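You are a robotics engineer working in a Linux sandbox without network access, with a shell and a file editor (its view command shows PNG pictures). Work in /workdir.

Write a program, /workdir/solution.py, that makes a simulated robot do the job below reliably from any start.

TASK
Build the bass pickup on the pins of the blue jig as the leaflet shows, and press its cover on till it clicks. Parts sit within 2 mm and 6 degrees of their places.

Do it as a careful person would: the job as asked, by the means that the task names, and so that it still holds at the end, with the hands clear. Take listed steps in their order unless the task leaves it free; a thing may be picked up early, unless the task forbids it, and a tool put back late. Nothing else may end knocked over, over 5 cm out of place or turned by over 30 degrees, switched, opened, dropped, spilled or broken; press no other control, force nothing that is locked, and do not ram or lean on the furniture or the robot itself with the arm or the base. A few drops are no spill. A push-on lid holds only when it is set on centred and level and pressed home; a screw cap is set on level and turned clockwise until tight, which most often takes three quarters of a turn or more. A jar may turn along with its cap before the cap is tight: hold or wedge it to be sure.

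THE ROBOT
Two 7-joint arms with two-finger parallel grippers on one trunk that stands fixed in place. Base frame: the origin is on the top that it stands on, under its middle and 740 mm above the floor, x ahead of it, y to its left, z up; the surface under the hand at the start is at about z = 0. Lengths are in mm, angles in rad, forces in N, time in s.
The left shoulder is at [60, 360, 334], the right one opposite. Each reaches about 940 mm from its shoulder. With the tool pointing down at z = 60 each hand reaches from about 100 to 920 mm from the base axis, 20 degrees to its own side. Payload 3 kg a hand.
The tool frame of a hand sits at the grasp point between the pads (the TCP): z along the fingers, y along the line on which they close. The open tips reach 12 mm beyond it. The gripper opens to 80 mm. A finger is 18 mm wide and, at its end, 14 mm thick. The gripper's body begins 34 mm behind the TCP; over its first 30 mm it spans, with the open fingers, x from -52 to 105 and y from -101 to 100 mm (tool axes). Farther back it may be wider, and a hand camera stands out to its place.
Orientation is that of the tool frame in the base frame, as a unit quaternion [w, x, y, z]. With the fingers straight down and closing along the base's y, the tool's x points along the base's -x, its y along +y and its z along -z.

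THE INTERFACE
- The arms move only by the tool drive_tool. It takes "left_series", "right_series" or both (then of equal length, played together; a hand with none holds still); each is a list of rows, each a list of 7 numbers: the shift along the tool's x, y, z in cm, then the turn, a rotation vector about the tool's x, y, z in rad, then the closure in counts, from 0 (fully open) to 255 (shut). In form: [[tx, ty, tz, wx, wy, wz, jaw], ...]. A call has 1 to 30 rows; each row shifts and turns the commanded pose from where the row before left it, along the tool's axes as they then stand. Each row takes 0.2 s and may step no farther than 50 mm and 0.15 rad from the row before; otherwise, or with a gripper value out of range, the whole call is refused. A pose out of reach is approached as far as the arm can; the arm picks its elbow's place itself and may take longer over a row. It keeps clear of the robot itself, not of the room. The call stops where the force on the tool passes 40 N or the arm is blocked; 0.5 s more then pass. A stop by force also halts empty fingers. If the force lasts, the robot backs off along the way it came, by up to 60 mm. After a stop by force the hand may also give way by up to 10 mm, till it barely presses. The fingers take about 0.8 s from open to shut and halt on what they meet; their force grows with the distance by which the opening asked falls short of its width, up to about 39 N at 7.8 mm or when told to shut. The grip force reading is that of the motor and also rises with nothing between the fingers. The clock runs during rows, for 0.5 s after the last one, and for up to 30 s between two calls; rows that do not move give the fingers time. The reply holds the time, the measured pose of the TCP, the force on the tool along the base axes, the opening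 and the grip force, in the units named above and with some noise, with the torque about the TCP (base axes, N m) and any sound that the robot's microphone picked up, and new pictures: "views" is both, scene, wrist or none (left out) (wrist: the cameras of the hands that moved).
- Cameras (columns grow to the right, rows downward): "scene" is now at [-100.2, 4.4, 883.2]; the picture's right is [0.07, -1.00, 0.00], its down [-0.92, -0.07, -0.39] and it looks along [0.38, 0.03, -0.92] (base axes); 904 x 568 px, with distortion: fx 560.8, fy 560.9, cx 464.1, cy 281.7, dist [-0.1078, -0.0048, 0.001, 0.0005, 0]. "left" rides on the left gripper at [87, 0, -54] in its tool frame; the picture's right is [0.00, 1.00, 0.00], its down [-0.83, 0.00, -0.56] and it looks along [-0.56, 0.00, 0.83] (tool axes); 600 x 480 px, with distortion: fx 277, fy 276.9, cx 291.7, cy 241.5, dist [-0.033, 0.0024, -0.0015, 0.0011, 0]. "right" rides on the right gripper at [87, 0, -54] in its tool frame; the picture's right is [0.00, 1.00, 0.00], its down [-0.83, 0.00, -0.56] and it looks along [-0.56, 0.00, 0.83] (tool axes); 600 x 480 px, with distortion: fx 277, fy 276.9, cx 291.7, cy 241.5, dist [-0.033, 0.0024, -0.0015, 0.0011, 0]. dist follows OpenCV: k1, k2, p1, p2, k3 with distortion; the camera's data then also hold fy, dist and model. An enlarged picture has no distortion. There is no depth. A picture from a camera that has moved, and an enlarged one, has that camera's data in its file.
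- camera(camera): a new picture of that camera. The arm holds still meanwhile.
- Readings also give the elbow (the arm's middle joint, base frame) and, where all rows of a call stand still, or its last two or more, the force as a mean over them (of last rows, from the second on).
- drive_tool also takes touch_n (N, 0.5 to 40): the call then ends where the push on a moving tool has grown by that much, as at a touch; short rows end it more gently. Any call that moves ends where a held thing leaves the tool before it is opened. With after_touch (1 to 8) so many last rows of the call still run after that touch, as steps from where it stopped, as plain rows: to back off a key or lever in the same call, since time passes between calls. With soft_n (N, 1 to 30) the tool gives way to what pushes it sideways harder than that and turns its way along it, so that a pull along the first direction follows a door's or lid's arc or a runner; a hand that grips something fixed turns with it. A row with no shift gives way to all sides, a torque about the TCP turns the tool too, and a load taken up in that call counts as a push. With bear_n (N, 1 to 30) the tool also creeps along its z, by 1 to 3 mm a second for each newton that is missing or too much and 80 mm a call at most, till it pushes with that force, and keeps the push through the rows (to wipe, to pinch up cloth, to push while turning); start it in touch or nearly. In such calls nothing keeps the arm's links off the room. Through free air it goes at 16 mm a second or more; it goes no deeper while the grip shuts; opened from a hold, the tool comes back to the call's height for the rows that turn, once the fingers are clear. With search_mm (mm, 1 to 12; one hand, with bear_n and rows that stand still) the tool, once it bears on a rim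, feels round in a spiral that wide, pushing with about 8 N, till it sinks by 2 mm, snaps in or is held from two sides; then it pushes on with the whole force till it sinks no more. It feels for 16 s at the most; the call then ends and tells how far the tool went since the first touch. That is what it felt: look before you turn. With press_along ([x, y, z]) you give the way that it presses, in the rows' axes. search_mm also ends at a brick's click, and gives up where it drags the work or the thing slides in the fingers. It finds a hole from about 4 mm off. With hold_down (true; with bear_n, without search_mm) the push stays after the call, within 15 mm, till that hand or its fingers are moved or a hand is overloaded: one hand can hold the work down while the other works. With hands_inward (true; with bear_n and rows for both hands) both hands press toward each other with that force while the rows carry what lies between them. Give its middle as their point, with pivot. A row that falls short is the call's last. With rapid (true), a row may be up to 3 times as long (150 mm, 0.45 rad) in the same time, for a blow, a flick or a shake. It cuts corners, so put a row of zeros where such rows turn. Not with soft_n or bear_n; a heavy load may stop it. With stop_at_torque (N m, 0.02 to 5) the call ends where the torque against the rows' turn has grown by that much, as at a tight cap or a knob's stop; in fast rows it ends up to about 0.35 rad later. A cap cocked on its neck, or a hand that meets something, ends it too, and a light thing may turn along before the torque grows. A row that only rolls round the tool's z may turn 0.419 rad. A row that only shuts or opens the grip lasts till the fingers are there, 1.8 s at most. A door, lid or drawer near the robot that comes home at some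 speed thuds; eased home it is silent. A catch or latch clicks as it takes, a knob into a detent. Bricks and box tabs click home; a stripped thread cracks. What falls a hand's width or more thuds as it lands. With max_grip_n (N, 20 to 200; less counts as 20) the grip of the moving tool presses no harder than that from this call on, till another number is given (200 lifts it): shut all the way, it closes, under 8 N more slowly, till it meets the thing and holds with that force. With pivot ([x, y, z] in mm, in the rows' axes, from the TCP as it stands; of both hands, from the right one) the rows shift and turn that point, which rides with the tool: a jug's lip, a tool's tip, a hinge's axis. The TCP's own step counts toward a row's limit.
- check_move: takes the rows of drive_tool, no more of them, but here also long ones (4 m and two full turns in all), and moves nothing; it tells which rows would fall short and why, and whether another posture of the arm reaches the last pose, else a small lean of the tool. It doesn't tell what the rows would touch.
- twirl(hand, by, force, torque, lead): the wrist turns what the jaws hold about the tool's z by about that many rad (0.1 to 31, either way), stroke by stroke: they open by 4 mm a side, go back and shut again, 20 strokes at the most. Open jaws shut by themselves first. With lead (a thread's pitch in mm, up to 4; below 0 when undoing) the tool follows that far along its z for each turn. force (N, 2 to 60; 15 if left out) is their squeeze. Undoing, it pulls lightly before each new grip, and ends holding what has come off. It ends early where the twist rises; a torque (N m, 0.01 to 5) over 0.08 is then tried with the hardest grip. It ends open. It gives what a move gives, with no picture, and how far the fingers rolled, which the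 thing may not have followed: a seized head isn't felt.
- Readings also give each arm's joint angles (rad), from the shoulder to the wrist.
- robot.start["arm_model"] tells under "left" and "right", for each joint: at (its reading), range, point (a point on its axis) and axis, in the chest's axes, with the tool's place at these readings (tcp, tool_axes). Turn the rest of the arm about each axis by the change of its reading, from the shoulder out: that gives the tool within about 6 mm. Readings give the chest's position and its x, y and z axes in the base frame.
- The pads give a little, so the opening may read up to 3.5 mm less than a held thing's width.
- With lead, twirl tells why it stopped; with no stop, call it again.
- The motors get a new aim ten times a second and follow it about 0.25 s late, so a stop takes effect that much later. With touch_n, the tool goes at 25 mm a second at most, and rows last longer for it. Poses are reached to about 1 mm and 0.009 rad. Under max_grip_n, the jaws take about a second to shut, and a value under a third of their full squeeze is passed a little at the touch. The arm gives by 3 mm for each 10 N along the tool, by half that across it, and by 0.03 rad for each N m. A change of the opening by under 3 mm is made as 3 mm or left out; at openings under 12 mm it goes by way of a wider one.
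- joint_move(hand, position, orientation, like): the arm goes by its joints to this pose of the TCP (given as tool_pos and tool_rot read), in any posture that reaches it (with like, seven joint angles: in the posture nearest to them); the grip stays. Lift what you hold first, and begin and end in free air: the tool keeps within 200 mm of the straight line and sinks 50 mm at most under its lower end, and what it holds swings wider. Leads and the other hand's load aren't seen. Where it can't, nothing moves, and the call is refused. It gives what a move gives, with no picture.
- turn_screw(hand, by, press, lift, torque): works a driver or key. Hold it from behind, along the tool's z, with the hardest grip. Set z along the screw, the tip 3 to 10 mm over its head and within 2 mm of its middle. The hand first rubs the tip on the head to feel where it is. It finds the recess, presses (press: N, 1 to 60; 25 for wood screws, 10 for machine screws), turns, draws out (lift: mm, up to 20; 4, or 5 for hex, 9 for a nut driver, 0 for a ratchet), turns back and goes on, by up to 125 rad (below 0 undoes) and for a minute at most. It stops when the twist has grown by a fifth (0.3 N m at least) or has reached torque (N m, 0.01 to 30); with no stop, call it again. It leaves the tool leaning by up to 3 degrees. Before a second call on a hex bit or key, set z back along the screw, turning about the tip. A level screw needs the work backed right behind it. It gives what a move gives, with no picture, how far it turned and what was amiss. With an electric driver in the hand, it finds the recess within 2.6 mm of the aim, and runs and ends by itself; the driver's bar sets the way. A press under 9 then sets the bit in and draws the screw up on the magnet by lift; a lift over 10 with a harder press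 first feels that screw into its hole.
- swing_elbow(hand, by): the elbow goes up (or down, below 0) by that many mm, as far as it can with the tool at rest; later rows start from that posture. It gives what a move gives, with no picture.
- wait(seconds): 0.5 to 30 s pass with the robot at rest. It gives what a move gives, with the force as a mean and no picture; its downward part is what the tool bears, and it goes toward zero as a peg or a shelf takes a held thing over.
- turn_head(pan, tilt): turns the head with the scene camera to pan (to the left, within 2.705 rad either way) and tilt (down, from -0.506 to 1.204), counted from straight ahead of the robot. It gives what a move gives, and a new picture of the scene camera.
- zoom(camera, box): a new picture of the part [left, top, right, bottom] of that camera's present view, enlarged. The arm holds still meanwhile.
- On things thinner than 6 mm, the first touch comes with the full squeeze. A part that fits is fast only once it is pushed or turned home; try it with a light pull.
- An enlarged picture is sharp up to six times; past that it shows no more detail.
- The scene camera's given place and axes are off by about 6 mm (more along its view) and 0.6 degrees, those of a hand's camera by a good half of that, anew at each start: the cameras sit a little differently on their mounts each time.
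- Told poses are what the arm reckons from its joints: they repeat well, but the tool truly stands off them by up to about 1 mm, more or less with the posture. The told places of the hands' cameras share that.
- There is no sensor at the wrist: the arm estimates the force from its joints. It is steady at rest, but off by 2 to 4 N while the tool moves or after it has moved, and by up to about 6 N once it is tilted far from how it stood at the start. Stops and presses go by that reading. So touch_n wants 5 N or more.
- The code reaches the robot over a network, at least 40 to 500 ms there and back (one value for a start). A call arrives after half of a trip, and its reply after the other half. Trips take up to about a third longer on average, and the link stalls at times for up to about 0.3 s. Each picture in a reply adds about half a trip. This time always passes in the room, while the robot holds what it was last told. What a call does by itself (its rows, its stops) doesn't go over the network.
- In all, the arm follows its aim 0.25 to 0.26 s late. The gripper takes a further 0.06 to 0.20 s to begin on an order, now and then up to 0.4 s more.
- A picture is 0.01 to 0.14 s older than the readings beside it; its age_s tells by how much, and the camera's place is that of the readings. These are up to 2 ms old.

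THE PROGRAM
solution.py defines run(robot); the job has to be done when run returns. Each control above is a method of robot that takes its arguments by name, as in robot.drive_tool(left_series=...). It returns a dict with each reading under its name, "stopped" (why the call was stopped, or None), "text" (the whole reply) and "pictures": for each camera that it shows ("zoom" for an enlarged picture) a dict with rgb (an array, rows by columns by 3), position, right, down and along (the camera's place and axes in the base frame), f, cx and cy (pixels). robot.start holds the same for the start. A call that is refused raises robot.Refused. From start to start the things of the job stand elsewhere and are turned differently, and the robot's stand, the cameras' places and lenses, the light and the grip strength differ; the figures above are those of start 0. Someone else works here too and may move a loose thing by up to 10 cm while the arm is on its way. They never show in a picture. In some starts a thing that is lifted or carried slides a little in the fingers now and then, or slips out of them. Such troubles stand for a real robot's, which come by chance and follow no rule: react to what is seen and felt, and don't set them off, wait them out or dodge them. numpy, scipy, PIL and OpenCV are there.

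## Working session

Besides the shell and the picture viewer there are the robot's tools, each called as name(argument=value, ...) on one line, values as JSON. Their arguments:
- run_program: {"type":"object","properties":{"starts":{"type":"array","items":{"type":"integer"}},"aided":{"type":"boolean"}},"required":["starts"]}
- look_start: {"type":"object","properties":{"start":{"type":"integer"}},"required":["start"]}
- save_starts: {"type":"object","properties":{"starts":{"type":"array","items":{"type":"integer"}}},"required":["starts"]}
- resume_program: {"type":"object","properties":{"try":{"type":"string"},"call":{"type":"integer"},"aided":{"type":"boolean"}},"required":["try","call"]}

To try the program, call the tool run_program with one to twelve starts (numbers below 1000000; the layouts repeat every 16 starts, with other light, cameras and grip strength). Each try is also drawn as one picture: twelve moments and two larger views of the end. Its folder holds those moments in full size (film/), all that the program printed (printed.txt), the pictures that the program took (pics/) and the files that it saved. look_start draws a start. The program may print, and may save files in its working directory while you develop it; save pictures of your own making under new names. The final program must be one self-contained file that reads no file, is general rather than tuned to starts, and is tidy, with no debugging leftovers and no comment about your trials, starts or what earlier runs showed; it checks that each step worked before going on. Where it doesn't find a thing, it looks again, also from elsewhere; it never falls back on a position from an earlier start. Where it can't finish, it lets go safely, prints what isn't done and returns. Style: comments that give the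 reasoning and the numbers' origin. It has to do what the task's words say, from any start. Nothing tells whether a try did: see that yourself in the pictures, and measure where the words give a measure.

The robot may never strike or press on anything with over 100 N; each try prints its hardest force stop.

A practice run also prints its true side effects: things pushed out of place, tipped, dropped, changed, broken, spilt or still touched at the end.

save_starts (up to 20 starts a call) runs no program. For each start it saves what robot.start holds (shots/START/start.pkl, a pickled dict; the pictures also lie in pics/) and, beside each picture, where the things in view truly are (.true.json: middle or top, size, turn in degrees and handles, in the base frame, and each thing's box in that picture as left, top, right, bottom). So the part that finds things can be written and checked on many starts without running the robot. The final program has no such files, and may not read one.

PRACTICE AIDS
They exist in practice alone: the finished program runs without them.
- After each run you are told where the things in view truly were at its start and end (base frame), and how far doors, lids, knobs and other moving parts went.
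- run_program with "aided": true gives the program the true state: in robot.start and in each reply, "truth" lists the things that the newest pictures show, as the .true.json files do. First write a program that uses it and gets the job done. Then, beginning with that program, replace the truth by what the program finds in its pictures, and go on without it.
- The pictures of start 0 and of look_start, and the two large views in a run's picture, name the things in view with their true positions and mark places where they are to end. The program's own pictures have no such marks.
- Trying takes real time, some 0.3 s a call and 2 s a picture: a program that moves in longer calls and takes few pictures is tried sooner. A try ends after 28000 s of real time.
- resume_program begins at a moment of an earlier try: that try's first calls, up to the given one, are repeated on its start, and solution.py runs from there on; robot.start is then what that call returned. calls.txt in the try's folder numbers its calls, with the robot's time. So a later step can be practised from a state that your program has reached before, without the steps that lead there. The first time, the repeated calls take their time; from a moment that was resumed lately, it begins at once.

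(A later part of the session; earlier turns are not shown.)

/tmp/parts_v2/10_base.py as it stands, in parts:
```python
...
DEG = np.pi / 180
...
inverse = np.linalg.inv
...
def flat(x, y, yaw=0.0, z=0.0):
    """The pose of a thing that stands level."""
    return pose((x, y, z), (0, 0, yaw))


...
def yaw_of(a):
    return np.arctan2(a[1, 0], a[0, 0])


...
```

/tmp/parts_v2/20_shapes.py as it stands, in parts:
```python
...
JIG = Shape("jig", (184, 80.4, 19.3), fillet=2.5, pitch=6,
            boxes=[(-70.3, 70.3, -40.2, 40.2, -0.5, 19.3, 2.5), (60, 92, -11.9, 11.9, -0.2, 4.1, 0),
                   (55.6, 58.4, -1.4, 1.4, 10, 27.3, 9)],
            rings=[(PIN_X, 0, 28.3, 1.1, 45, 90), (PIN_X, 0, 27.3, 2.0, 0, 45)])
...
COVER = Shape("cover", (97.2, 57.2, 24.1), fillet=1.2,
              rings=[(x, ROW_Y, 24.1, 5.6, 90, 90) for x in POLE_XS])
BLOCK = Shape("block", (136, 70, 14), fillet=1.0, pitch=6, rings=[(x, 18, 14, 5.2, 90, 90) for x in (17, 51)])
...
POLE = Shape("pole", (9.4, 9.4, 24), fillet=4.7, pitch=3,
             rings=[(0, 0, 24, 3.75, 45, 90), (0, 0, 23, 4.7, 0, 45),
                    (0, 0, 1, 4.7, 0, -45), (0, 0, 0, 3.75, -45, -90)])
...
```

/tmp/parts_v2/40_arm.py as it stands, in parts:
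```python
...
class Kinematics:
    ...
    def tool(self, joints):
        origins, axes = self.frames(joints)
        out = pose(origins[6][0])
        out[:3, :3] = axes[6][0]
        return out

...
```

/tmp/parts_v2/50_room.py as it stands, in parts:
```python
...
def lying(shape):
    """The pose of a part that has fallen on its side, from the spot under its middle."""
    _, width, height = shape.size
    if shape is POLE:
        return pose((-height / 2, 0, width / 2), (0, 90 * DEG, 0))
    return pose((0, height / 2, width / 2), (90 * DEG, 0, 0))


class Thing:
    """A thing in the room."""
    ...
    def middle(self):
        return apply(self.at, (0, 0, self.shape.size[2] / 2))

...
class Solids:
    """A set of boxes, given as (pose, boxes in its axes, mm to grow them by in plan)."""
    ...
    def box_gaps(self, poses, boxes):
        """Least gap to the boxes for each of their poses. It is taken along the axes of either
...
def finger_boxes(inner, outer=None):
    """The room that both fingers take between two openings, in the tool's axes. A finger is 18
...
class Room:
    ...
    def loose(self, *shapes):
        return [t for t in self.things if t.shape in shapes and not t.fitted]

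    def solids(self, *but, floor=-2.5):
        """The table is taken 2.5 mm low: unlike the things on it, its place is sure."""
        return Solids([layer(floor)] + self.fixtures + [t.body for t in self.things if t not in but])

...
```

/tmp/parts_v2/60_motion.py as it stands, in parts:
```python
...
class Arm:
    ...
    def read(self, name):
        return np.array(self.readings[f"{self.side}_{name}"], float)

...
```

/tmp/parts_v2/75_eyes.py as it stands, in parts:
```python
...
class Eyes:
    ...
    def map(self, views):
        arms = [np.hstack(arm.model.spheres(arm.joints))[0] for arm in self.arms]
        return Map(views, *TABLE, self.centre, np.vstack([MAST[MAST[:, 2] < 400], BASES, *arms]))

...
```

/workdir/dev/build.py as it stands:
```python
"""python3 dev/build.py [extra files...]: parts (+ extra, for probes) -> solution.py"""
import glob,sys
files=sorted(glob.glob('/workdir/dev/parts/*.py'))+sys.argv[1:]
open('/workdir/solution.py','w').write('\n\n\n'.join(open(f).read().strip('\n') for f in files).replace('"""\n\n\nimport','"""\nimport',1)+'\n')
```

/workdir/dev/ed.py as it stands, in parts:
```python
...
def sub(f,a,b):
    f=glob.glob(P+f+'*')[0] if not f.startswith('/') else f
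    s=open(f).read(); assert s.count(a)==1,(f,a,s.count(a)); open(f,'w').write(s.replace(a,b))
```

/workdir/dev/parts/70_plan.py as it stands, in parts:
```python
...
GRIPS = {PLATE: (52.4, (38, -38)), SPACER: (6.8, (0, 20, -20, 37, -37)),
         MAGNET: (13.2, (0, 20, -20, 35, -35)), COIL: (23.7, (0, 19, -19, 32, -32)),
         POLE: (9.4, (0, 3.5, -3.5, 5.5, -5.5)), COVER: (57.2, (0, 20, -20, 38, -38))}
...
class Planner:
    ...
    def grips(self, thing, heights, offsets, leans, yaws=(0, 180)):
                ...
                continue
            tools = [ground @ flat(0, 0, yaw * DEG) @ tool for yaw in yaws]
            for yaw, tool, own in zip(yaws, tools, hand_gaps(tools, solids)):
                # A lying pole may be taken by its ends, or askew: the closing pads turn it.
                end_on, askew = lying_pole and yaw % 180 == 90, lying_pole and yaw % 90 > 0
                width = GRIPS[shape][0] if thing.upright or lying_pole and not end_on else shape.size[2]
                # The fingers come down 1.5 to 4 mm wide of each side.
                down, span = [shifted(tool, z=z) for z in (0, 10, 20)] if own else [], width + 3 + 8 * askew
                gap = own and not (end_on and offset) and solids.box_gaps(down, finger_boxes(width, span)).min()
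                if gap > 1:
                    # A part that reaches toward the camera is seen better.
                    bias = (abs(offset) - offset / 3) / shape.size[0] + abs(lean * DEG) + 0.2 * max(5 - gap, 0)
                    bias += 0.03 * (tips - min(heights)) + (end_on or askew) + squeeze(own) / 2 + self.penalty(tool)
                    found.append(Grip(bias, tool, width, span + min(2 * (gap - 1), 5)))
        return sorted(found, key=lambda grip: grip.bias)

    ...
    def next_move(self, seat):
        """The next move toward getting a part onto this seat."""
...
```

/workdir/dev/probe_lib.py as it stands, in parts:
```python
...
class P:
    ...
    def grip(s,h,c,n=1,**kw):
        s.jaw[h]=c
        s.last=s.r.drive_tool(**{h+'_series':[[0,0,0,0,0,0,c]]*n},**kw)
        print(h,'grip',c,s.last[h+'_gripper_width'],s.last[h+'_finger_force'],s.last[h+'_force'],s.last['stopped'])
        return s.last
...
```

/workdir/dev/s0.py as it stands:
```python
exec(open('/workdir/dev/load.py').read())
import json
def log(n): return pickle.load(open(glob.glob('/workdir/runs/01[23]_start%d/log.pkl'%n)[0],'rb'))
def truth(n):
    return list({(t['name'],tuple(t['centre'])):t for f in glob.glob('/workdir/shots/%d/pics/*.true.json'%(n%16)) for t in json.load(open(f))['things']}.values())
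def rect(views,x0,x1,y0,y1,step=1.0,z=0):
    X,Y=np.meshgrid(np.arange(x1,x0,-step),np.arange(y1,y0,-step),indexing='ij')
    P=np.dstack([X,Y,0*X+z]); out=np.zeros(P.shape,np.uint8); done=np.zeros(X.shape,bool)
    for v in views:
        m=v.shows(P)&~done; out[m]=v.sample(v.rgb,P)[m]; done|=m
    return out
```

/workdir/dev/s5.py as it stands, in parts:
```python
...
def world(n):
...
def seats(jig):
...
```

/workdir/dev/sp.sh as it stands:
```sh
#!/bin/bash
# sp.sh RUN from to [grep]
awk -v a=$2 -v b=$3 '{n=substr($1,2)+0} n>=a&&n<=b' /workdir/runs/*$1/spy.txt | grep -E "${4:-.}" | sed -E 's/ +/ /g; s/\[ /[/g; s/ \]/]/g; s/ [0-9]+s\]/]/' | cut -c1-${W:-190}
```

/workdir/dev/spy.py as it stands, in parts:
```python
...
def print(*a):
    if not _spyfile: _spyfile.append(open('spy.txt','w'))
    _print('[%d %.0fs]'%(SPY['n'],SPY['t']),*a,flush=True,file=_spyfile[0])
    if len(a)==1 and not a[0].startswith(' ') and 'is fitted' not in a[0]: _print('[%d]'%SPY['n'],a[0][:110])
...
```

```bash
cd /workdir; cat > dev/s10.py <<'E'
"""python3 dev/s10.py from to : a fallen pole beside the jig or block"""
import sys; ARGS=sys.argv[1:]
exec(open('/workdir/dev/s8.py').read())
def case(seed):
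    r=np.random.default_rng(seed); room,arms,P=world(16+seed%16)
    jig=room.loose(JIG)[0]; jig.fitted=True; bl=room.loose(BLOCK)[0]; cv=room.loose(COVER)[0]
    P.spots=np.vstack([P.spots]+[t.middle[:2] for t in room.loose(*GRIPS)])
    g=seats(jig); th=None
    while True:
        seat=g.send(th)
        if seat.shape is POLE: break
        th=room.loose(seat.shape)[0]; th.at=seat.at; th.fitted=True
    room.things=[t for t in room.things if t.shape is not POLE]
    ob=jig
    while True:
        xy=ob.middle[:2]+r.uniform(-130,130,2); yaw=r.uniform(0,2*np.pi)
        if r.random()<.5: yaw=yaw_of(ob.at)+np.pi/2*r.integers(4)+r.normal()*.1
        t=Thing(POLE,flat(*xy,yaw)@lying(POLE))
        gap=Solids([ob.body]).box_gaps(t.at,POLE.boxes)[0]
        if 0<gap<18 and room.solids().box_gaps(t.at,POLE.boxes)[0]>0: break
    t.exact=True; room.things.append(t)
    return room,arms,P,t,seat,ob,gap
if sys.argv[0].endswith('s10.py'):
  for seed in range(*map(int,ARGS)):
    room,arms,P,t,seat,ob,gap=case(seed); rel=inverse(ob.at)@t.ground; t0=time.time()
    try:
        m=P.next_move(seat); res='%s %s w%.0f lean %.0f'%('ok' if m.thing is t else 'OTHER','carry' if m.grip.width else 'drag',m.grip.width,np.arcsin(m.grip.tool[2,0])/DEG)
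    except Setback as e: res='STUCK'
    print(seed,'gap %.0f'%gap,'at',rel[:2,3].round(),'yaw %.0f'%(yaw_of(rel)/DEG%180),res,'%.0fs'%(time.time()-t0),flush=True)
E
head -12 dev/s5.py; (OMP_NUM_THREADS=1 timeout 250 python3 dev/s10.py 0 30 > /tmp/a.txt 2>&1 &  OMP_NUM_THREADS=1 timeout 250 python3 dev/s10.py 30 60 > /tmp/b.txt 2>&1; wait); cat /tmp/a.txt /tmp/b.txt
```

```text
__n=__name__; __name__='x'
exec(open('/workdir/dev/s4.py').read())
import os
class FakeRobot:
    def __init__(s,rd): s.start=rd
    def check_move(s,**k): return dict(text='ok')
def world(n):
    f='/workdir/dev/cache%d.pkl'%n
    if not os.path.exists(f):
        M=make(n); F=M.find({**COUNTS,POLE:8},[]); T=[t for t in truth(n) if t['name'] in NAMES]
        off=np.median([min((f.middle[:2]-t['centre'][:2] for t in T if NAMES[t['name']] is f.shape),key=np.linalg.norm) for f in F if f.shape not in(JIG,BLOCK,POLE)],0)
        D=flat(*-off); things=[]
0 gap 13 at [102.  28.] yaw 172 ok carry w9 lean 51 1s
1 gap 13 at [117.  -4.] yaw 141 ok carry w9 lean -0 2s
2 gap 9 at [-52.  62.] yaw 97 ok carry w9 lean -0 2s
3 gap 11 at [-106.   32.] yaw 148 ok carry w9 lean -0 1s
4 gap 13 at [-95. -43.] yaw 180 ok carry w9 lean 51 0s
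5 gap 16 at [-91.  48.] yaw 94 ok carry w9 lean -0 2s
6 gap 4 at [-102.  -11.] yaw 85 ok carry w9 lean 30 2s
7 gap 16 at [103. -33.] yaw 174 ok carry w9 lean -0 1s
8 gap 17 at [107. -38.] yaw 89 ok carry w9 lean -0 2s
9 gap 6 at [62. 53.] yaw 12 STUCK 0s
10 gap 16 at [ 89. -48.] yaw 64 ok carry w24 lean -0 1s
11 gap 5 at [-41. -52.] yaw 8 STUCK 0s
12 gap 14 at [ 97. -38.] yaw 86 ok carry w9 lean -0 2s
13 gap 9 at [82. 55.] yaw 4 ok carry w9 lean -0 2s
14 gap 16 at [-79. -61.] yaw 2 ok carry w9 lean 51 0s
15 gap 8 at [ 82. -50.] yaw 87 ok carry w9 lean -0 1s
16 gap 5 at [-94.  24.] yaw 48 STUCK 1s
17 gap 12 at [109.  12.] yaw 102 ok carry w24 lean -0 2s
18 gap 15 at [-97. -36.] yaw 135 ok carry w9 lean -0 2s
19 gap 12 at [111.  21.] yaw 82 ok carry w9 lean 51 0s
20 gap 9 at [-111.   24.] yaw 126 ok carry w9 lean -0 2s
21 gap 6 at [-101.   20.] yaw 75 ok carry w24 lean -0 2s
22 gap 3 at [ 71. -49.] yaw 30 ok carry w24 lean -0 2s
23 gap 3 at [ 36. -51.] yaw 168 STUCK 0s
24 gap 10 at [-23. -55.] yaw 176 ok carry w24 lean -0 1s
25 gap 16 at [-111.  -29.] yaw 99 ok carry w9 lean -0 1s
26 gap 15 at [29. 68.] yaw 83 ok carry w9 lean -0 2s
27 gap 0 at [-83.  24.] yaw 40 STUCK 0s
28 gap 1 at [82. 45.] yaw 10 ok carry w9 lean 51 0s
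29 gap 11 at [-88. -53.] yaw 80 ok carry w9 lean -0 2s
30 gap 16 at [-19.  68.] yaw 124 ok carry w9 lean 51 1s
31 gap 11 at [ 92. -49.] yaw 1 ok carry w9 lean 51 0s
32 gap 14 at [32. 59.] yaw 2 ok carry w24 lean -0 2s
33 gap 12 at [ -8. -64.] yaw 86 ok carry w9 lean -0 2s
34 gap 16 at [-83. -68.] yaw 43 ok carry w9 lean -0 1s
35 gap 6 at [-103.  -20.] yaw 86 ok carry w9 lean -0 2s
36 gap 8 at [84. 49.] yaw 87 ok carry w9 lean 51 0s
37 gap 0 at [-13.  47.] yaw 9 STUCK 1s
38 gap 3 at [-40. -50.] yaw 12 STUCK 0s
39 gap 14 at [-53. -59.] yaw 2 ok carry w24 lean -0 1s
40 gap 7 at [ 51. -60.] yaw 84 ok carry w9 lean -0 2s
41 gap 4 at [ 42. -50.] yaw 7 STUCK 0s
42 gap 2 at [ 84. -36.] yaw 175 ok carry w9 lean 51 0s
43 gap 5 at [-22.  51.] yaw 175 STUCK 1s
44 gap 6 at [47. 58.] yaw 89 ok carry w9 lean -0 2s
45 gap 6 at [  7. -58.] yaw 100 ok carry w9 lean -0 1s
46 gap 7 at [ 72. -59.] yaw 91 ok carry w9 lean -0 1s
47 gap 17 at [ 66. -62.] yaw 175 ok carry w9 lean 51 0s
48 gap 14 at [ 94. -40.] yaw 122 ok carry w9 lean -0 1s
49 gap 10 at [-114.  -17.] yaw 153 ok carry w9 lean 51 0s
50 gap 15 at [38. 68.] yaw 113 ok carry w9 lean -0 2s
51 gap 16 at [-118.   -6.] yaw 117 ok carry w9 lean -0 1s
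52 gap 14 at [-72. -62.] yaw 14 ok carry w9 lean -0 2s
53 gap 7 at [-104.   21.] yaw 89 ok carry w9 lean -0 2s
54 gap 6 at [84. 30.] yaw 96 STUCK 0s
55 gap 0 at [-84. -21.] yaw 21 ok carry w9 lean 45 1s
56 gap 11 at [-24. -57.] yaw 3 ok carry w24 lean -0 1s
57 gap 17 at [117.   6.] yaw 77 ok carry w9 lean 51 0s
58 gap 17 at [98. 51.] yaw 179 ok carry w9 lean 51 0s
59 gap 1 at [-105.   16.] yaw 175 ok carry w9 lean 51 0s
```

```bash
cd /workdir; cat dev/ed.py; python3 - <<'E'
exec(open('/workdir/dev/ed.py').read())
sub('70',"gap = own and not (end_on and offset) and solids.box_gaps(down, finger_boxes(width, span)).min()","gap = own and solids.box_gaps(down, finger_boxes(width, span)).min()")
E
python3 dev/build.py; (OMP_NUM_THREADS=1 timeout 280 python3 dev/s10.py 0 80 > /tmp/a.txt 2>&1 &  OMP_NUM_THREADS=1 timeout 280 python3 dev/s10.py 80 160 > /tmp/b.txt 2>&1; wait); cat /tmp/a.txt /tmp/b.txt | grep -v " ok "; cat /tmp/a.txt /tmp/b.txt | wc -l; head -12 dev/s4.py
```

```text
P='/workdir/dev/parts/'
import glob
def sub(f,a,b):
    f=glob.glob(P+f+'*')[0] if not f.startswith('/') else f
    s=open(f).read(); assert s.count(a)==1,(f,a,s.count(a)); open(f,'w').write(s.replace(a,b))
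23 gap 3 at [ 36. -51.] yaw 168 STUCK 0s
27 gap 0 at [-83.  24.] yaw 40 STUCK 1s
37 gap 0 at [-13.  47.] yaw 9 STUCK 0s
38 gap 3 at [-40. -50.] yaw 12 STUCK 0s
54 gap 6 at [84. 30.] yaw 96 STUCK 0s
68 gap 1 at [-84. -29.] yaw 149 OTHER carry w57 lean -0 1s
100 gap 3 at [34. 56.] yaw 119 OTHER carry w57 lean -0 1s
110 gap 3 at [-29. -53.] yaw 30 STUCK 0s
117 gap 2 at [-28. -52.] yaw 155 OTHER carry w57 lean -0 2s
124 gap 6 at [  2. -56.] yaw 149 STUCK 0s
132 gap 9 at [-74.  59.] yaw 151 STUCK 0s
157 gap 4 at [-85. -29.] yaw 83 STUCK 0s
160
exec(open('/workdir/dev/s0.py').read())
NAMES={'brass baseplate':PLATE,'ceramic bar magnet':MAGNET,'maple spacer':SPACER,'wound coil':COIL,'steel pole piece':POLE,'cream pickup cover':COVER,'pole block':BLOCK}
COUNTS={JIG:1,BLOCK:1,COVER:1,PLATE:1,COIL:2,MAGNET:1,SPACER:2,POLE:12}
def make(n):
    L=log(n); vs=[View(p,told_camera(p)) for p in L['tiles']+[L['full']]]
    sp=np.vstack([MAST[:12],BASES]+[np.hstack(Kinematics(s,L['rd']).spheres(np.array(L['rd'][s+'_joint angles'])))[0] for s in('left','right')])
    jy=[-7,-29,-47,-62,-131,-17,-422,-35,-92,-23,-11,22,-326,-128,-20,28][n%16]
    return Map(vs,(-20,-1000),(680,520),sp)
if __name__=='__main__':
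  ims=[]
  for n in map(int,sys.argv[1:]):
    t0=time.time(); M=make(n); t1=time.time(); F=M.find(COUNTS,[]); t2=time.time()
```

```bash
cd /workdir; W=230 dev/sp.sh 055_start118 555 810 | grep -v route | cut -c1-230 | head -70
```

```text
[555] fit check_base coil pic 555 sup 0.85 d [-0.29 -0.02 -0.12 0.29 -0.05 -0.1] at [352.87 -407.24 29.96 0.29 -0.05 90.31]
[556] fit check_seat pole pic 556 sup 0.94 d [-0.16 -0.03 0.52 -0.09 -0.29 0.] at [352.82 -397.89 25.49 0.2 -0.34 90.31]
[556] SEAT pole True [-0.16 -0.03 0.52 -0.09 -0.29 0.]
[556] the pole is fitted
[556] PLAN pole [217. -698.] carry right lean -0 yaw 68 open 17.4 cost 0.7 to [268. -112.] q [-1.14 0.18 0. 2.79 0. 0.18 -2.31] 8.5s
[560] fit examine pole pic 560 sup 0.95 d [-0.41 0.18 0.26 -0.01 0.02 0.] at [215.69 -697.66 0.39 0. -0.03 -0.]
[560] fit examine pole pic 560 sup 0.95 d [-0.44 -0.68 0.32 -0.01 0.01 0.] at [215.7 -697.61 0.32 -0.01 0.01 -0.]
[560] fit examine pole pic 560 sup 0.22 d [0. 0.28 0.04 4.66 0.01 -0.] at [210.89 -697.12 4.7 -177.38 89.99 163.56]
[561] fit examine pole pic 561 sup 0.78 d [-0.02 0.12 0.34 -0. 0.06 0.] at [216.28 -733.36 0.44 0.05 0.04 0.]
[561] fit examine pole pic 561 sup 0.81 d [-0.34 0.23 0.41 0.3 -0. 0.] at [157.41 -699.16 5.04 2.03 89.99 -4.85]
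[561] PLAN pole [216. -698.] carry right lean -0 yaw 68 open 17.4 cost 0.5 to [268. -112.] q [-1.14 0.17 0. 2.79 0. 0.18 -2.32] 7.7s
[564] drive {'touch_n': 8} off [-0.27 -0.1 0.42 0.06 -0.1 -0.14] F [1.3 -1.8 0.9] T [0.21 0.03 0.07] z 19.9
[565] took pole w 8.2 hold [0.26 0.03 19.68 179.92 -0.1 -112.33]
[571] DROP pole at [220. -641. 62.]: [('le piece', [220.0, -641.0, 26.0], 98, 0), ('le block', [252.0, -592.0, 7.0], -90, 0)]
[571] fitting the pole: the pole slipped out of the fingers
[580] FIND {'block': 1, 'cover': 1, 'pole': 5} -> co(486,-105|100) po(314,-62|79) 1.5s
[593] FIND {'pole': 1} -> po(211,-650|88) 0.7s
[593] PERCHED []
[593] PLAN pole [211. -650.] carry right lean -0 yaw -112 open 12.6 cost 2.9 to [268. -112.] q [-1.09 0.07 -0. 2.93 0. 0.14 0.87] 9.3s
[600] fit examine pole pic 597 sup 0.31 d [0.24 0.49 0.44 0.01 -0.02 0.] at [216.36 -653.28 0.52 -0.02 -0.01 0.]
[600] fit examine pole pic 597 sup 0.31 d [0.22 0.53 0.5 0.01 -0.02 0.] at [216.37 -653.28 0.5 0.01 -0.02 0.]
[600] fit examine pole pic 597 sup 0.23 d [0.02 -0.22 0.22 -2.98 -0. 0.] at [211.88 -655.16 4.68 0.56 90. -15.67]
[600] fit examine pole pic 597 sup 0.40 d [-1.79 2.03 22.38 -42.25 -10.75 36.56] at [214.56 -654.56 20.39 -2.98 41.73 63.37]
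[600] PLAN pole [218. -647.] seat right lean -0 yaw -45 open 17.4 cost 1.8 to [353. -379.] q [-1.09 -0.02 0. 2.93 0. 0.23 -0.3] 2.2s
[605] drive_tool right stopped in row 9 (right hand): TOUCH's line, as far along as the tool got F [-0.2, -1.9, -0.3] w 16.8
[605] drive {'touch_n': 8} off [-0.13 -0.22 -1.01 -0.04 -0.11 0.16] F [-0.2 -1.9 -0.3] T [0.34 -0.22 0.04] z 50.4
[607] fitting the pole: the fingers closed to 0.0 mm, which is not the pole
[616] FIND {'block': 1, 'cover': 1, 'pole': 6} -> co(486,-105|100) po(314,-62|79) 0.8s
[629] FIND {'pole': 1} -> po(211,-650|86) 0.2s
[629] PERCHED []
[629] PLAN pole [314. -62.] seat left lean -0 yaw -1 open 17.4 cost 0.9 to [353. -379.] q [1.03 0.35 0. 2.41 -0. 0.38 1.01] 0.9s
[634] fit examine pole pic 634 sup 0.83 d [-1. 0.09 0.65 -0.04 0.02 -0.] at [315.43 -63.76 0.66 -0.06 0.05 -0.]
[634] fit examine pole pic 634 sup 0.83 d [-1.01 0.09 0.66 -0.04 0.02 -0.] at [315.43 -63.76 0.66 -0.04 0.02 -0.]
[634] fit examine pole pic 634 sup 0.44 d [0.6 -0.55 0.66 -1.52 0.06 0.] at [311.51 -63.63 4.1 178.95 89.94 175.67]
[634] PLAN pole [315. -64.] seat left lean -0 yaw -1 open 17.4 cost 0.4 to [353. -379.] q [1.03 0.35 -0. 2.41 0. 0.38 1.01] 1.0s
[637] drive {'touch_n': 8} off [0.23 -0.04 0.26 -0. -0. -0.03] F [0.6 -1.1 0.5] T [0.3 0.27 0.15] z 29.4
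[638] took pole w 8.2 hold [-0.23 0.04 28.74 179.94 -0.05 179.08]
[643] fit check_hold pole pic 643 sup 0.94 d [-0.27 0.06 0.19 0.14 -0.13 -0.] at [352.66 -378.5 74.35 -0.19 -0.16 -88.74]
[644] fit check_base coil pic 644 sup 0.99 d [1.05 -0.16 1.16 0.01 0.03 0.05] at [353.02 -407.19 31.12 0.01 0.03 90.36]
[645] drive {'touch_n': 12} off [0.16 0.02 0.45 0.07 -0.05 -0.02] F [-2.4 -1.7 2.8] T [0.17 -0.24 -0.09] z 76.2
[646] drive {'touch_n': 12} off [0.22 0.23 -0.35 0.07 -0.05 -0.02] F [-0.3 -0.6 2.4] T [0.04 0.23 0.06] z 57.0
[657] fit check_base coil pic 657 sup 0.86 d [-0.48 1.04 -1.11 0.34 -0. -0.04] at [352.98 -407.67 30.01 0.34 -0. 90.32]
[658] fit check_seat pole pic 658 sup 0.99 d [-0.2 0.02 0.38 -0.02 -0.33 0.] at [352.78 -379.37 25.39 0.32 -0.33 90.32]
[658] SEAT pole True [-0.2 0.02 0.38 -0.02 -0.33 0.]
[658] the pole is fitted
[658] PLAN pole [169. -701.] LYING carry right lean 51 yaw 173 open 17.4 cost 4.3 to [312. -63.] q [-2.36 0.36 0.74 2.72 1.42 0.66 0.24] 0.4s
[664] fit examine pole pic 664 sup 0.82 d [-0.48 -0.61 -0.28 -0.24 -0.01 -0.] at [157.05 -701.73 5.52 -0.38 89.98 -7.02]
[664] PLAN pole [169. -703.] LYING carry right lean 51 yaw -7 open 17.4 cost 3.1 to [314. -62.] q [-0.81 0.42 -0.15 2.41 -0.65 1.09 -0.31] 0.5s
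[671] drive_tool right stopped in row 8 (right hand): TOUCH's line, as far along as the tool got F [0.6, 2.1, 1.7] w 17.8
[671] drive {'touch_n': 8} off [8.4 -0.21 -7.3 -0.16 -0.19 -0.25] F [0.6 2.1 1.7] T [-0.09 -0.32 0.29] z 27.5
[671] fitting the pole: the fingers met something on their way down
[680] FIND {'block': 1, 'cover': 1, 'pole': 4} -> co(486,-105|100) 0.9s
[680] PERCHED []
[680] PLAN pole [216. -733.] seat right lean -0 yaw -67 open 17.4 cost 1.2 to [329. -436.] q [-1.17 0.19 -0. 2.7 0. 0.25 0.] 1.2s
[685] fit examine pole pic 685 sup 0.75 d [-0.04 0.43 0.11 -0.02 0.03 -0.] at [216.24 -732.93 0.55 0.03 0.07 0.]
[685] PLAN pole [216. -733.] seat right lean -0 yaw -67 open 17.4 cost 0.6 to [329. -436.] q [-1.17 0.19 0. 2.7 0. 0.25 0.] 1.2s
[690] drive {'touch_n': 8} off [-0.27 -0.05 0.45 0.16 0.03 0.1] F [0.7 -1.5 0.6] T [0.19 -0.03 -0.03] z 29.1
[691] took pole w 8.2 hold [0.26 0.13 28.75 -179.93 0.09 112.43]
[701] fit check_hold pole pic 701 sup 0.96 d [-0.16 -0.03 -0.01 -0.18 -0.05 0.] at [329.21 -436.32 74.14 0.14 -0.09 157.76]
[702] fit check_base coil pic 702 sup 0.98 d [-0.81 -0.5 1.53 -0.03 0.09 -0.16] at [329.09 -407.67 31.22 -0.03 0.09 90.17]
[703] drive {'touch_n': 12} off [0.04 -0.11 0.22 -0.11 0.07 -0.25] F [1.6 -1.2 0.4] T [0.22 0.14 0.02] z 76.8
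[704] drive {'touch_n': 12} off [0.18 -0.23 -0.78 -0.11 0.07 -0.25] F [1.6 -1.1 -1.2] T [0.25 -0.03 -0.01] z 64.3
[718] fit check_base coil pic 718 sup 0.96 d [-0.39 -0.52 -0.12 -0.08 -0.17 0.55] at [328.62 -407.06 31.09 -0.08 -0.17 90.72]
[719] fit check_seat pole pic 719 sup 0.92 d [-0.17 0.29 0.15 -0.68 0.04 0.] at [328.69 -435.72 26.16 -0.76 -0.13 90.72]
[719] SEAT pole True [-0.17 0.29 0.15 -0.68 0.04 0.]
[719] the pole is fitted
[720] check right hand would fall short: row 1 (row 1: the arm would meet the other arm; short by 352.0 mm and 0.908 rad; no clear posture reaches the last pose from here)
[721] check right hand would fall short: row 1 (row 1: the arm would meet the other arm; short by 353.0 mm and 0.908 rad; no clear posture reaches the last pose from here)
[722] check right hand would fall short: row 1 (row 1: the arm would meet the other arm; short by 351.0 mm and 0.82 rad; no clear posture reaches the last pose from here)
[723] check right hand would fall short: row 1 (row 1: the arm would meet the other arm; short by 353.0 mm and 0.89 rad; no clear posture reaches the last pose from here)
```

```bash
cd /workdir; cat dev/parts/55_survey*; cat dev/drop.py; cat dev/mkres.py
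```

```text
# ---------------------------------------------------------------- finding things on the table
CELL = 1.5
# Tones are (mean, spread) of red cast, brightness and blue cast, as logs against the table's
# green. They were measured on each thing's top, and hold under any light and camera.
WOOD, DARK = ((0.38, 0.44, -0.2), (0.08, 0.35, 0.1)), ((0.22, -0.55, 0.16), (0.08, 0.45, 0.08))
STEEL = ((0.23, 0.45, 0.1), (0.07, 0.4, 0.07))
# How a thing may rest on the table: its pose there, its top (length, width, height), its tone.
LOOKS = {JIG: [(LEVEL, (140, 80, 19), ((-0.1, -0.3, 0.65), (0.25, 0.6, 0.22)))],
         BLOCK: [(LEVEL, BLOCK.size, WOOD)],
         COVER: [(LEVEL, COVER.size, ((0.27, 0.65, -0.01), (0.08, 0.35, 0.12)))],
         PLATE: [(LEVEL, (97, 57, 5), ((0.38, 0.45, -0.35), (0.2, 0.7, 0.6)))],
         COIL: [(LEVEL, COIL.size, DARK)], MAGNET: [(LEVEL, MAGNET.size, DARK)],
         SPACER: [(LEVEL, SPACER.size, WOOD)],
         POLE: [(LEVEL, (7, 7, 24), STEEL), (lying(POLE), (22, 7, 8), STEEL)]}
# A coil that has fallen on its side shows its copper winding instead.
WINDING = lying(COIL), (78, 9, 22), ((0.85, 0, -0.48), (0.18, 0.45, 0.18))


def lookalikes(tone, things):
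    """The corners of whatever has this tone on these things. The jig's two tabs are steel, and
    just as wide as a pole is long."""
    tabs = [apply(t.at, MIRRORS * (12, 13, 4) + (side * 82, 0, 0)) for t in things for side in SIDES
            if t.shape is JIG and tone is STEEL]
    return tabs + [t.corners() for t in things if LOOKS[t.shape][0][2] is tone]


def blobs(mask, size):
    """The parts of a mask that a square of this many mm fits into, with the corners it misses."""
    square, step = (np.ones((int(mm / CELL) | 1,) * 2, np.uint8) for mm in (size, size / 7))
    mask = cv2.medianBlur(np.uint8(mask), 5)
    return cv2.dilate(cv2.morphologyEx(mask, cv2.MORPH_OPEN, square), step) & mask > 0


class Map:
    """A part of the table from above, made from enlarged views of one camera. Each point is drawn
    where its sight line meets the table. spheres are the robot's parts in the way."""

    def __init__(self, views, low, high, centre, spheres):
        self.views, self.eye, self.low = views, views[0].eye, np.array(low)
        self.places = np.dstack(np.meshgrid(*map(np.arange, low, high, (CELL, CELL)), 0, indexing="ij"))
        self.tones = np.zeros(self.places.shape, np.float32)
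        self.seen = np.zeros(self.places.shape[:2], bool)
        for view in views:
            shown = view.shows(self.places)
            tones = np.log(view.sample(view.rgb, self.places) + np.float32(1))
            tones[..., ::2] -= tones[..., 1:2]
            green = shown & (tones[..., ::2].max(2) < -0.05)
            if green.sum() > 500:
                tones -= np.median(tones[green], axis=0)
                green &= abs(tones[..., ::2]).max(2) < 0.06
                weight, light = (cv2.blur(np.float32(a), (81, 81)) for a in (green, green * tones[..., 1]))
                tones[..., 1] -= light / (weight + 0.01)
                self.tones[shown & ~self.seen] = tones[shown & ~self.seen]
                self.seen |= shown
        self.bare = self.seen & (abs(self.tones[..., ::2]).max(2) < 0.11)
        rays, robot = np.float32(unit(self.places - self.eye)), np.zeros_like(self.seen)
        for *ball, radius in spheres - (*self.eye, -15):
            if np.linalg.norm(ball) > radius + 30:
                robot |= rays @ np.float32(ball) > np.sqrt(np.dot(ball, ball) - radius ** 2)
        # The spheres are fatter than the robot: small things beside it stay in sight.
        self.seen &= ~(robot & blobs(~self.bare, 27))
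        # No loose thing is 130 mm across: what is, is a leaflet, a wall or the floor.
        self.big = blobs(~self.bare, 130) & self.seen
        self.open = self.seen & ~self.big & ~np.maximum.accumulate(self.big & (self.places[..., 0] > 400))
        self.open &= (self.places[..., 0] < 620) & (np.linalg.norm(self.places[..., :2] - centre, axis=2) < 520)

    def cells(self, points):
        """Where the map shows these points."""
        spots = self.eye + (points - self.eye) * self.eye[2] / (self.eye[2] - points[..., 2:])
        return np.int32(np.clip((spots[..., :2] - self.low) / CELL, 0, np.array(self.bare.shape) - 1))

    def is_bare(self, thing):
        """Whether bare table shows where the thing's top would."""
        return self.bare[tuple(self.cells(np.r_[thing.middle[:2], thing.corners()[:, 2].max()]))]

    def spots(self):
        """Places with 10 mm of bare table round them, on a 24 mm grid, well out from the mast."""
        roomy = (cv2.erode(np.uint8(self.bare), np.ones((15, 15))) > 0) & (self.places[..., 0] > 150)
        return self.places[::16, ::16, :2][roomy[::16, ::16]]

    def candidates(self, top, tone, masks):
        """(score, pose) wherever a rectangle of that tone stands out from what is round it, but
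        for what lies between the corners of each mask."""
        mean, spread = np.float32(tone)
        like = np.exp(-(((self.tones - mean) / spread) ** 2).sum(2) ** 2 / 6) * self.open
        for corners in masks:
            cv2.fillConvexPoly(like, cv2.convexHull(self.cells(corners)[:, ::-1].copy()), 0)
        scale = self.eye[2] / (self.eye[2] - top[2])
        half = np.array(top[:2]) / 2 * scale
        reach = int((np.hypot(*half) + 10) / CELL)
        grid = np.dstack(np.mgrid[-reach:reach + 1, -reach:reach + 1]) * CELL
        yaws, kernels = np.arange(0, np.pi, max(4 / half[0], 5 * DEG) if top[0] > top[1] else np.pi), []
        for yaw in yaws:
            beyond = abs(grid @ spin(2, yaw)[:2, :2]) - half
            rim = (beyond.max(2) > 3) & (beyond.max(2) < 8)
            inside, ends, sides = beyond.max(2) < 0, rim & (beyond[..., 1] < 0), rim & (beyond[..., 0] < 0)
            kernels.append(inside / inside.sum() - 0.5 * (ends / ends.sum() + sides / sides.sum()))
        patches = cv2.dilate(np.uint8(like > 0.3), np.ones((13, 13)))
        for column, row, columns, rows, _ in cv2.connectedComponentsWithStats(patches)[2][1:]:
            part = np.s_[row:row + rows, column:column + columns]
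            if like[part].sum() > 0.15 * inside.sum():
                scores = np.array([cv2.filter2D(like[part], -1, kernel, borderType=cv2.BORDER_CONSTANT)
                                   for kernel in kernels])
                best = scores.max(0)
                while best.max() > 0.15:
                    i, j = map(int, np.unravel_index(best.argmax(), best.shape))
                    spot = self.eye + (self.places[part][i, j] - self.eye) / scale
                    yield best[i, j], flat(*spot[:2], yaws[scores[:, i, j].argmax()])
                    cv2.circle(best, (j, i), int((half.mean() + 5) / CELL), 0, -1)

    def merit(self, thing, score, hiders):
        """How well a proposed thing's outline and its tone's score bear it out; above 0 will do."""
        view = max(self.views, key=lambda v: v.shows(thing.corners()).mean() * v.f ** 0.1)
        found = thing.measure([view], hiders, 2 + thing.shape.size.max() / 12, 6 * DEG)
        # A lying pole is little more than a gleam.
        return found * (thing.support + 0.5 * score) - (0.72 if thing.shape is POLE and not thing.upright else 0.9)

    def find(self, counts, known):
        """Up to so many things of each shape, besides the known ones. Tones propose them, and
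        their outlines have to bear that out."""
        found = []

        def free(thing):
            return not any(thing.overlaps(other) for other in known + found)

        for shape, count in counts.items():
            hiders, hits = [(t.at, t.shape.boxes) for t in known + found], []
            for rest, top, tone in LOOKS[shape] if count > 0 else ():
                tried = []
                masks = lookalikes(tone, [t for t in known + found if t.shape is JIG])
                for score, spot in sorted(self.candidates(top, tone, masks), key=lambda c: -c[0]):
                    thing = Thing(shape, spot @ rest)
                    if len(tried) < count + 3 and sum(m > 0.15 for m, _ in tried) < count and free(thing):
                        tried.append((self.merit(thing, score, hiders), thing))
                hits += tried
            for merit, thing in sorted(hits, key=lambda hit: -hit[0]):
                if count and merit > 0 and free(thing):
                    found.append(thing)
                    count -= 1
        return found

    def fallen(self, shape, start, known):
        """(merit, thing) for the ways in which a part that fell from start may have come to rest,
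        also on its side or on other things. It seldom gets far."""
        hiders = [(t.at, t.shape.boxes) for t in known]
        for rest, top, tone in LOOKS[shape] + [WINDING] * (shape is COIL):
            spots = self.candidates(top, tone, lookalikes(tone, known))
            for score, spot in sorted(spots, key=lambda c: apart(c[1], start) / 500 - c[0])[:4]:
                for thing in ways_to_rest(Thing(shape, spot @ rest), self.eye, known):
                    merit = self.merit(thing, score, hiders)
                    if merit > 0:
                        yield merit - apart(thing.at, start) / 500, thing

    def fixtures(self):
        """The leaflets, which lean back by 20 degrees, as slabs that rise from the far end of the
        bare table, and the wall at the table's right end."""
        x, y = self.places[:, 0, 0], self.places[0, :, 1]
        ends = self.big & np.roll(~self.big & self.seen, 3, 0) & (x[:, None] > 350)
        fronts = np.where(ends.any(0), x[ends.argmax(0)], np.inf)
        out = []
        for first in range(0, len(y) - 30, 30):
            front = np.sort(fronts[first:first + 30])[4]
            if np.isfinite(front):
                slab = np.array([[(0, -5, 0), (150, 30 * CELL + 5, 285)]])
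                out.append((pose((front, y[first], 0), (0, 20 * DEG, 0)), slab, 3))
        ends = self.big & np.roll(self.bare, -3, 1) & (y < -450)
        if ends.any(1).sum() > 30:
            wall = np.median(y[ends.argmax(1)][ends.any(1)])
            out.append((np.eye(4), np.array([[(-600, wall - 200, 0), (1000, wall, 1200)]]), 5))
        return out
# ---- DEV ONLY: drops and misplacements on purpose
MODE=dict(p=0.25,most=3,miss=0,poles=0.12)
_rng=[]; _drops=[]
def rng(job):
    if not _rng:
        seed=int(abs(np.array(job.robot.start['pictures']['scene']['position'])).sum()*10); _rng.append(np.random.default_rng(seed))
        if seed not in (9862,9978,9988): MODE.update(p=0.55,most=5,poles=0.15,near=1)
    return _rng[0]
_carry=Job.carry
def carry(s,arm,goal):
    r=rng(s); th=arm.held
    if (len(_drops)<MODE['most'] or MODE.get('near') and th.shape is COVER and 'cover' not in _drops) and not (MODE.get('near') and _drops and _drops[-1]==th.shape.name) and r.random()<(MODE['poles'] if th.shape is POLE else MODE['p']):
        share=r.choice([r.uniform(0,1),r.uniform(.7,1),1.0]); share=min(share,1)
        if MODE.get('near'): share=min(r.uniform(0,100)/max(apart(th.at,goal),1),1)
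        at=blend(th.at,shifted(goal,z=HOVER),share); at[:3,3]=th.at[:3,3]*(1-share)+shifted(goal,z=HOVER)[:3,3]*share+(*r.normal(size=2)*5,10)
        at[2,3]=max(at[2,3],45 if MODE.get('near') else 65)
        q,_=s.planner.reach(arm,shifted(at,z=-HOVER)@inverse(arm.hold),s.room.solids(th,floor=-100))
        if q is not None:
            arm.travel(q); _drops.append(th.shape.name)
            k=arm.side+'_series'
            s.robot.drive_tool(**{k:[[0,0,0,0,0,0,int(255*(1-(arm.span+4)/80))]]*2})
            rep=s.robot.drive_tool(**{k:[[0,0,0,0,0,0,255]]}); SPY['n']+=1
            t=s.robot.r.camera(camera=arm.side)
            near=[(x['name'][-8:],np.round(x['centre']).tolist(),round(x['yaw']),round(x['tilt'])) for x in t.get('truth',[]) if th.shape.name in x['name'] and np.hypot(*(np.array(x['centre'])-th.middle)[:2])<70]
            print('DROP %s at %s: %s'%(th.shape.name,th.middle.round(),near[:2]))
            arm.opening=0; arm.note(rep)
    return _carry(s,arm,goal)
Job.carry=carry
_lower=Job.lower; _missed=set()
def lower(s,move,seat):
    _lower(s,move,seat)
    th=move.thing; key=(th.shape.name,seat.place)
    if th.shape in(SPACER,MAGNET,COIL) and key not in _missed and rng(s).random()<MODE['miss']:
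        _missed.add(key); arm=move.arm; r=rng(s)
        along=r.random()<.4; d=r.choice([-1,1])*r.uniform(1.3,2.2)
        up=seat.entry+1 if along or th.shape is COIL else 3.5
        v=seat.base.at[:3,0 if along else 1]*d
        arm.drive((shifted(arm.aim,z=up),3),(shifted(arm.aim,v[0],v[1],up),1))
        print('MISS %s %s %.1f'%(th.shape.name,'along' if along else 'across',d))
Job.lower=lower
"""python3 dev/mkres.py RUN:N ... -> /tmp/res.py : go on from a survey's saved state (with resume_program at call N)"""
import sys,glob,pickle,base64,numpy as np
S=[]
for a in sys.argv[1:]:
    r,n=a.split(':'); st=pickle.load(open(glob.glob('/workdir/runs/*%s'%r)[-1]+'/survey%s.pkl'%n,'rb'))
    for p in st['start']['pictures'].values(): p['rgb']=p['rgb'].shape
    S.append(st)
open('/tmp/res.py','w').write('''# ---- DEV ONLY
import base64
STATES=pickle.loads(base64.b64decode(%r))
_init=Job.__init__
def init(s,robot):
    st=min(STATES,key=lambda st:abs(st['rd']['time']-robot.start['time'])); now=dict(robot.start)
    for p in st['start']['pictures'].values(): p['rgb']=np.zeros(p['rgb'],np.uint8)
    robot.start=st['start']; _init(s,robot); SH={x.name:x for x in COUNTS}; SPY['n']=st['n']
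    def T(d):
        t=Thing(SH[d['shape']],d['at']); t.exact,t.fitted,t.perched,t.support=d['exact'],d['fitted'],d['perched'],d['support']; return t
    s.room.things=[T(d) for d in st['things']]; s.planner.ghosts=[T(d) for d in st['ghosts']]
    s.room.fallen={SH[k]:v for k,v in st['fallen'].items()}
    s.eyes.scene,s.eyes.centre,s.eyes.doubt=st['scene'],st['centre'],0.
    s.arms[0].readings.update(st['rd']); s.arms[0].readings.update(now)
    for a,m in zip(s.arms,st['mounts']): a.mount=m; a.aim=a.tool; a.opening=a.width
    s.set_up=lambda arm: True; s.eyes.find_jig=lambda: [t for t in s.room.things if t.shape is JIG][0]
    fit=s.fit_part; done=[]
    def fit_part(seat):
        for t in s.room.things:
            if t.fitted and t.shape is seat.shape and apart(t.at,seat.at)<3: return t
        if done: raise Unfinished('DEV enough')
        done.append(1); return fit(seat)
    s.fit_part=fit_part
Job.__init__=init
ROUNDS=5
'''%base64.b64encode(pickle.dumps(S)))
```

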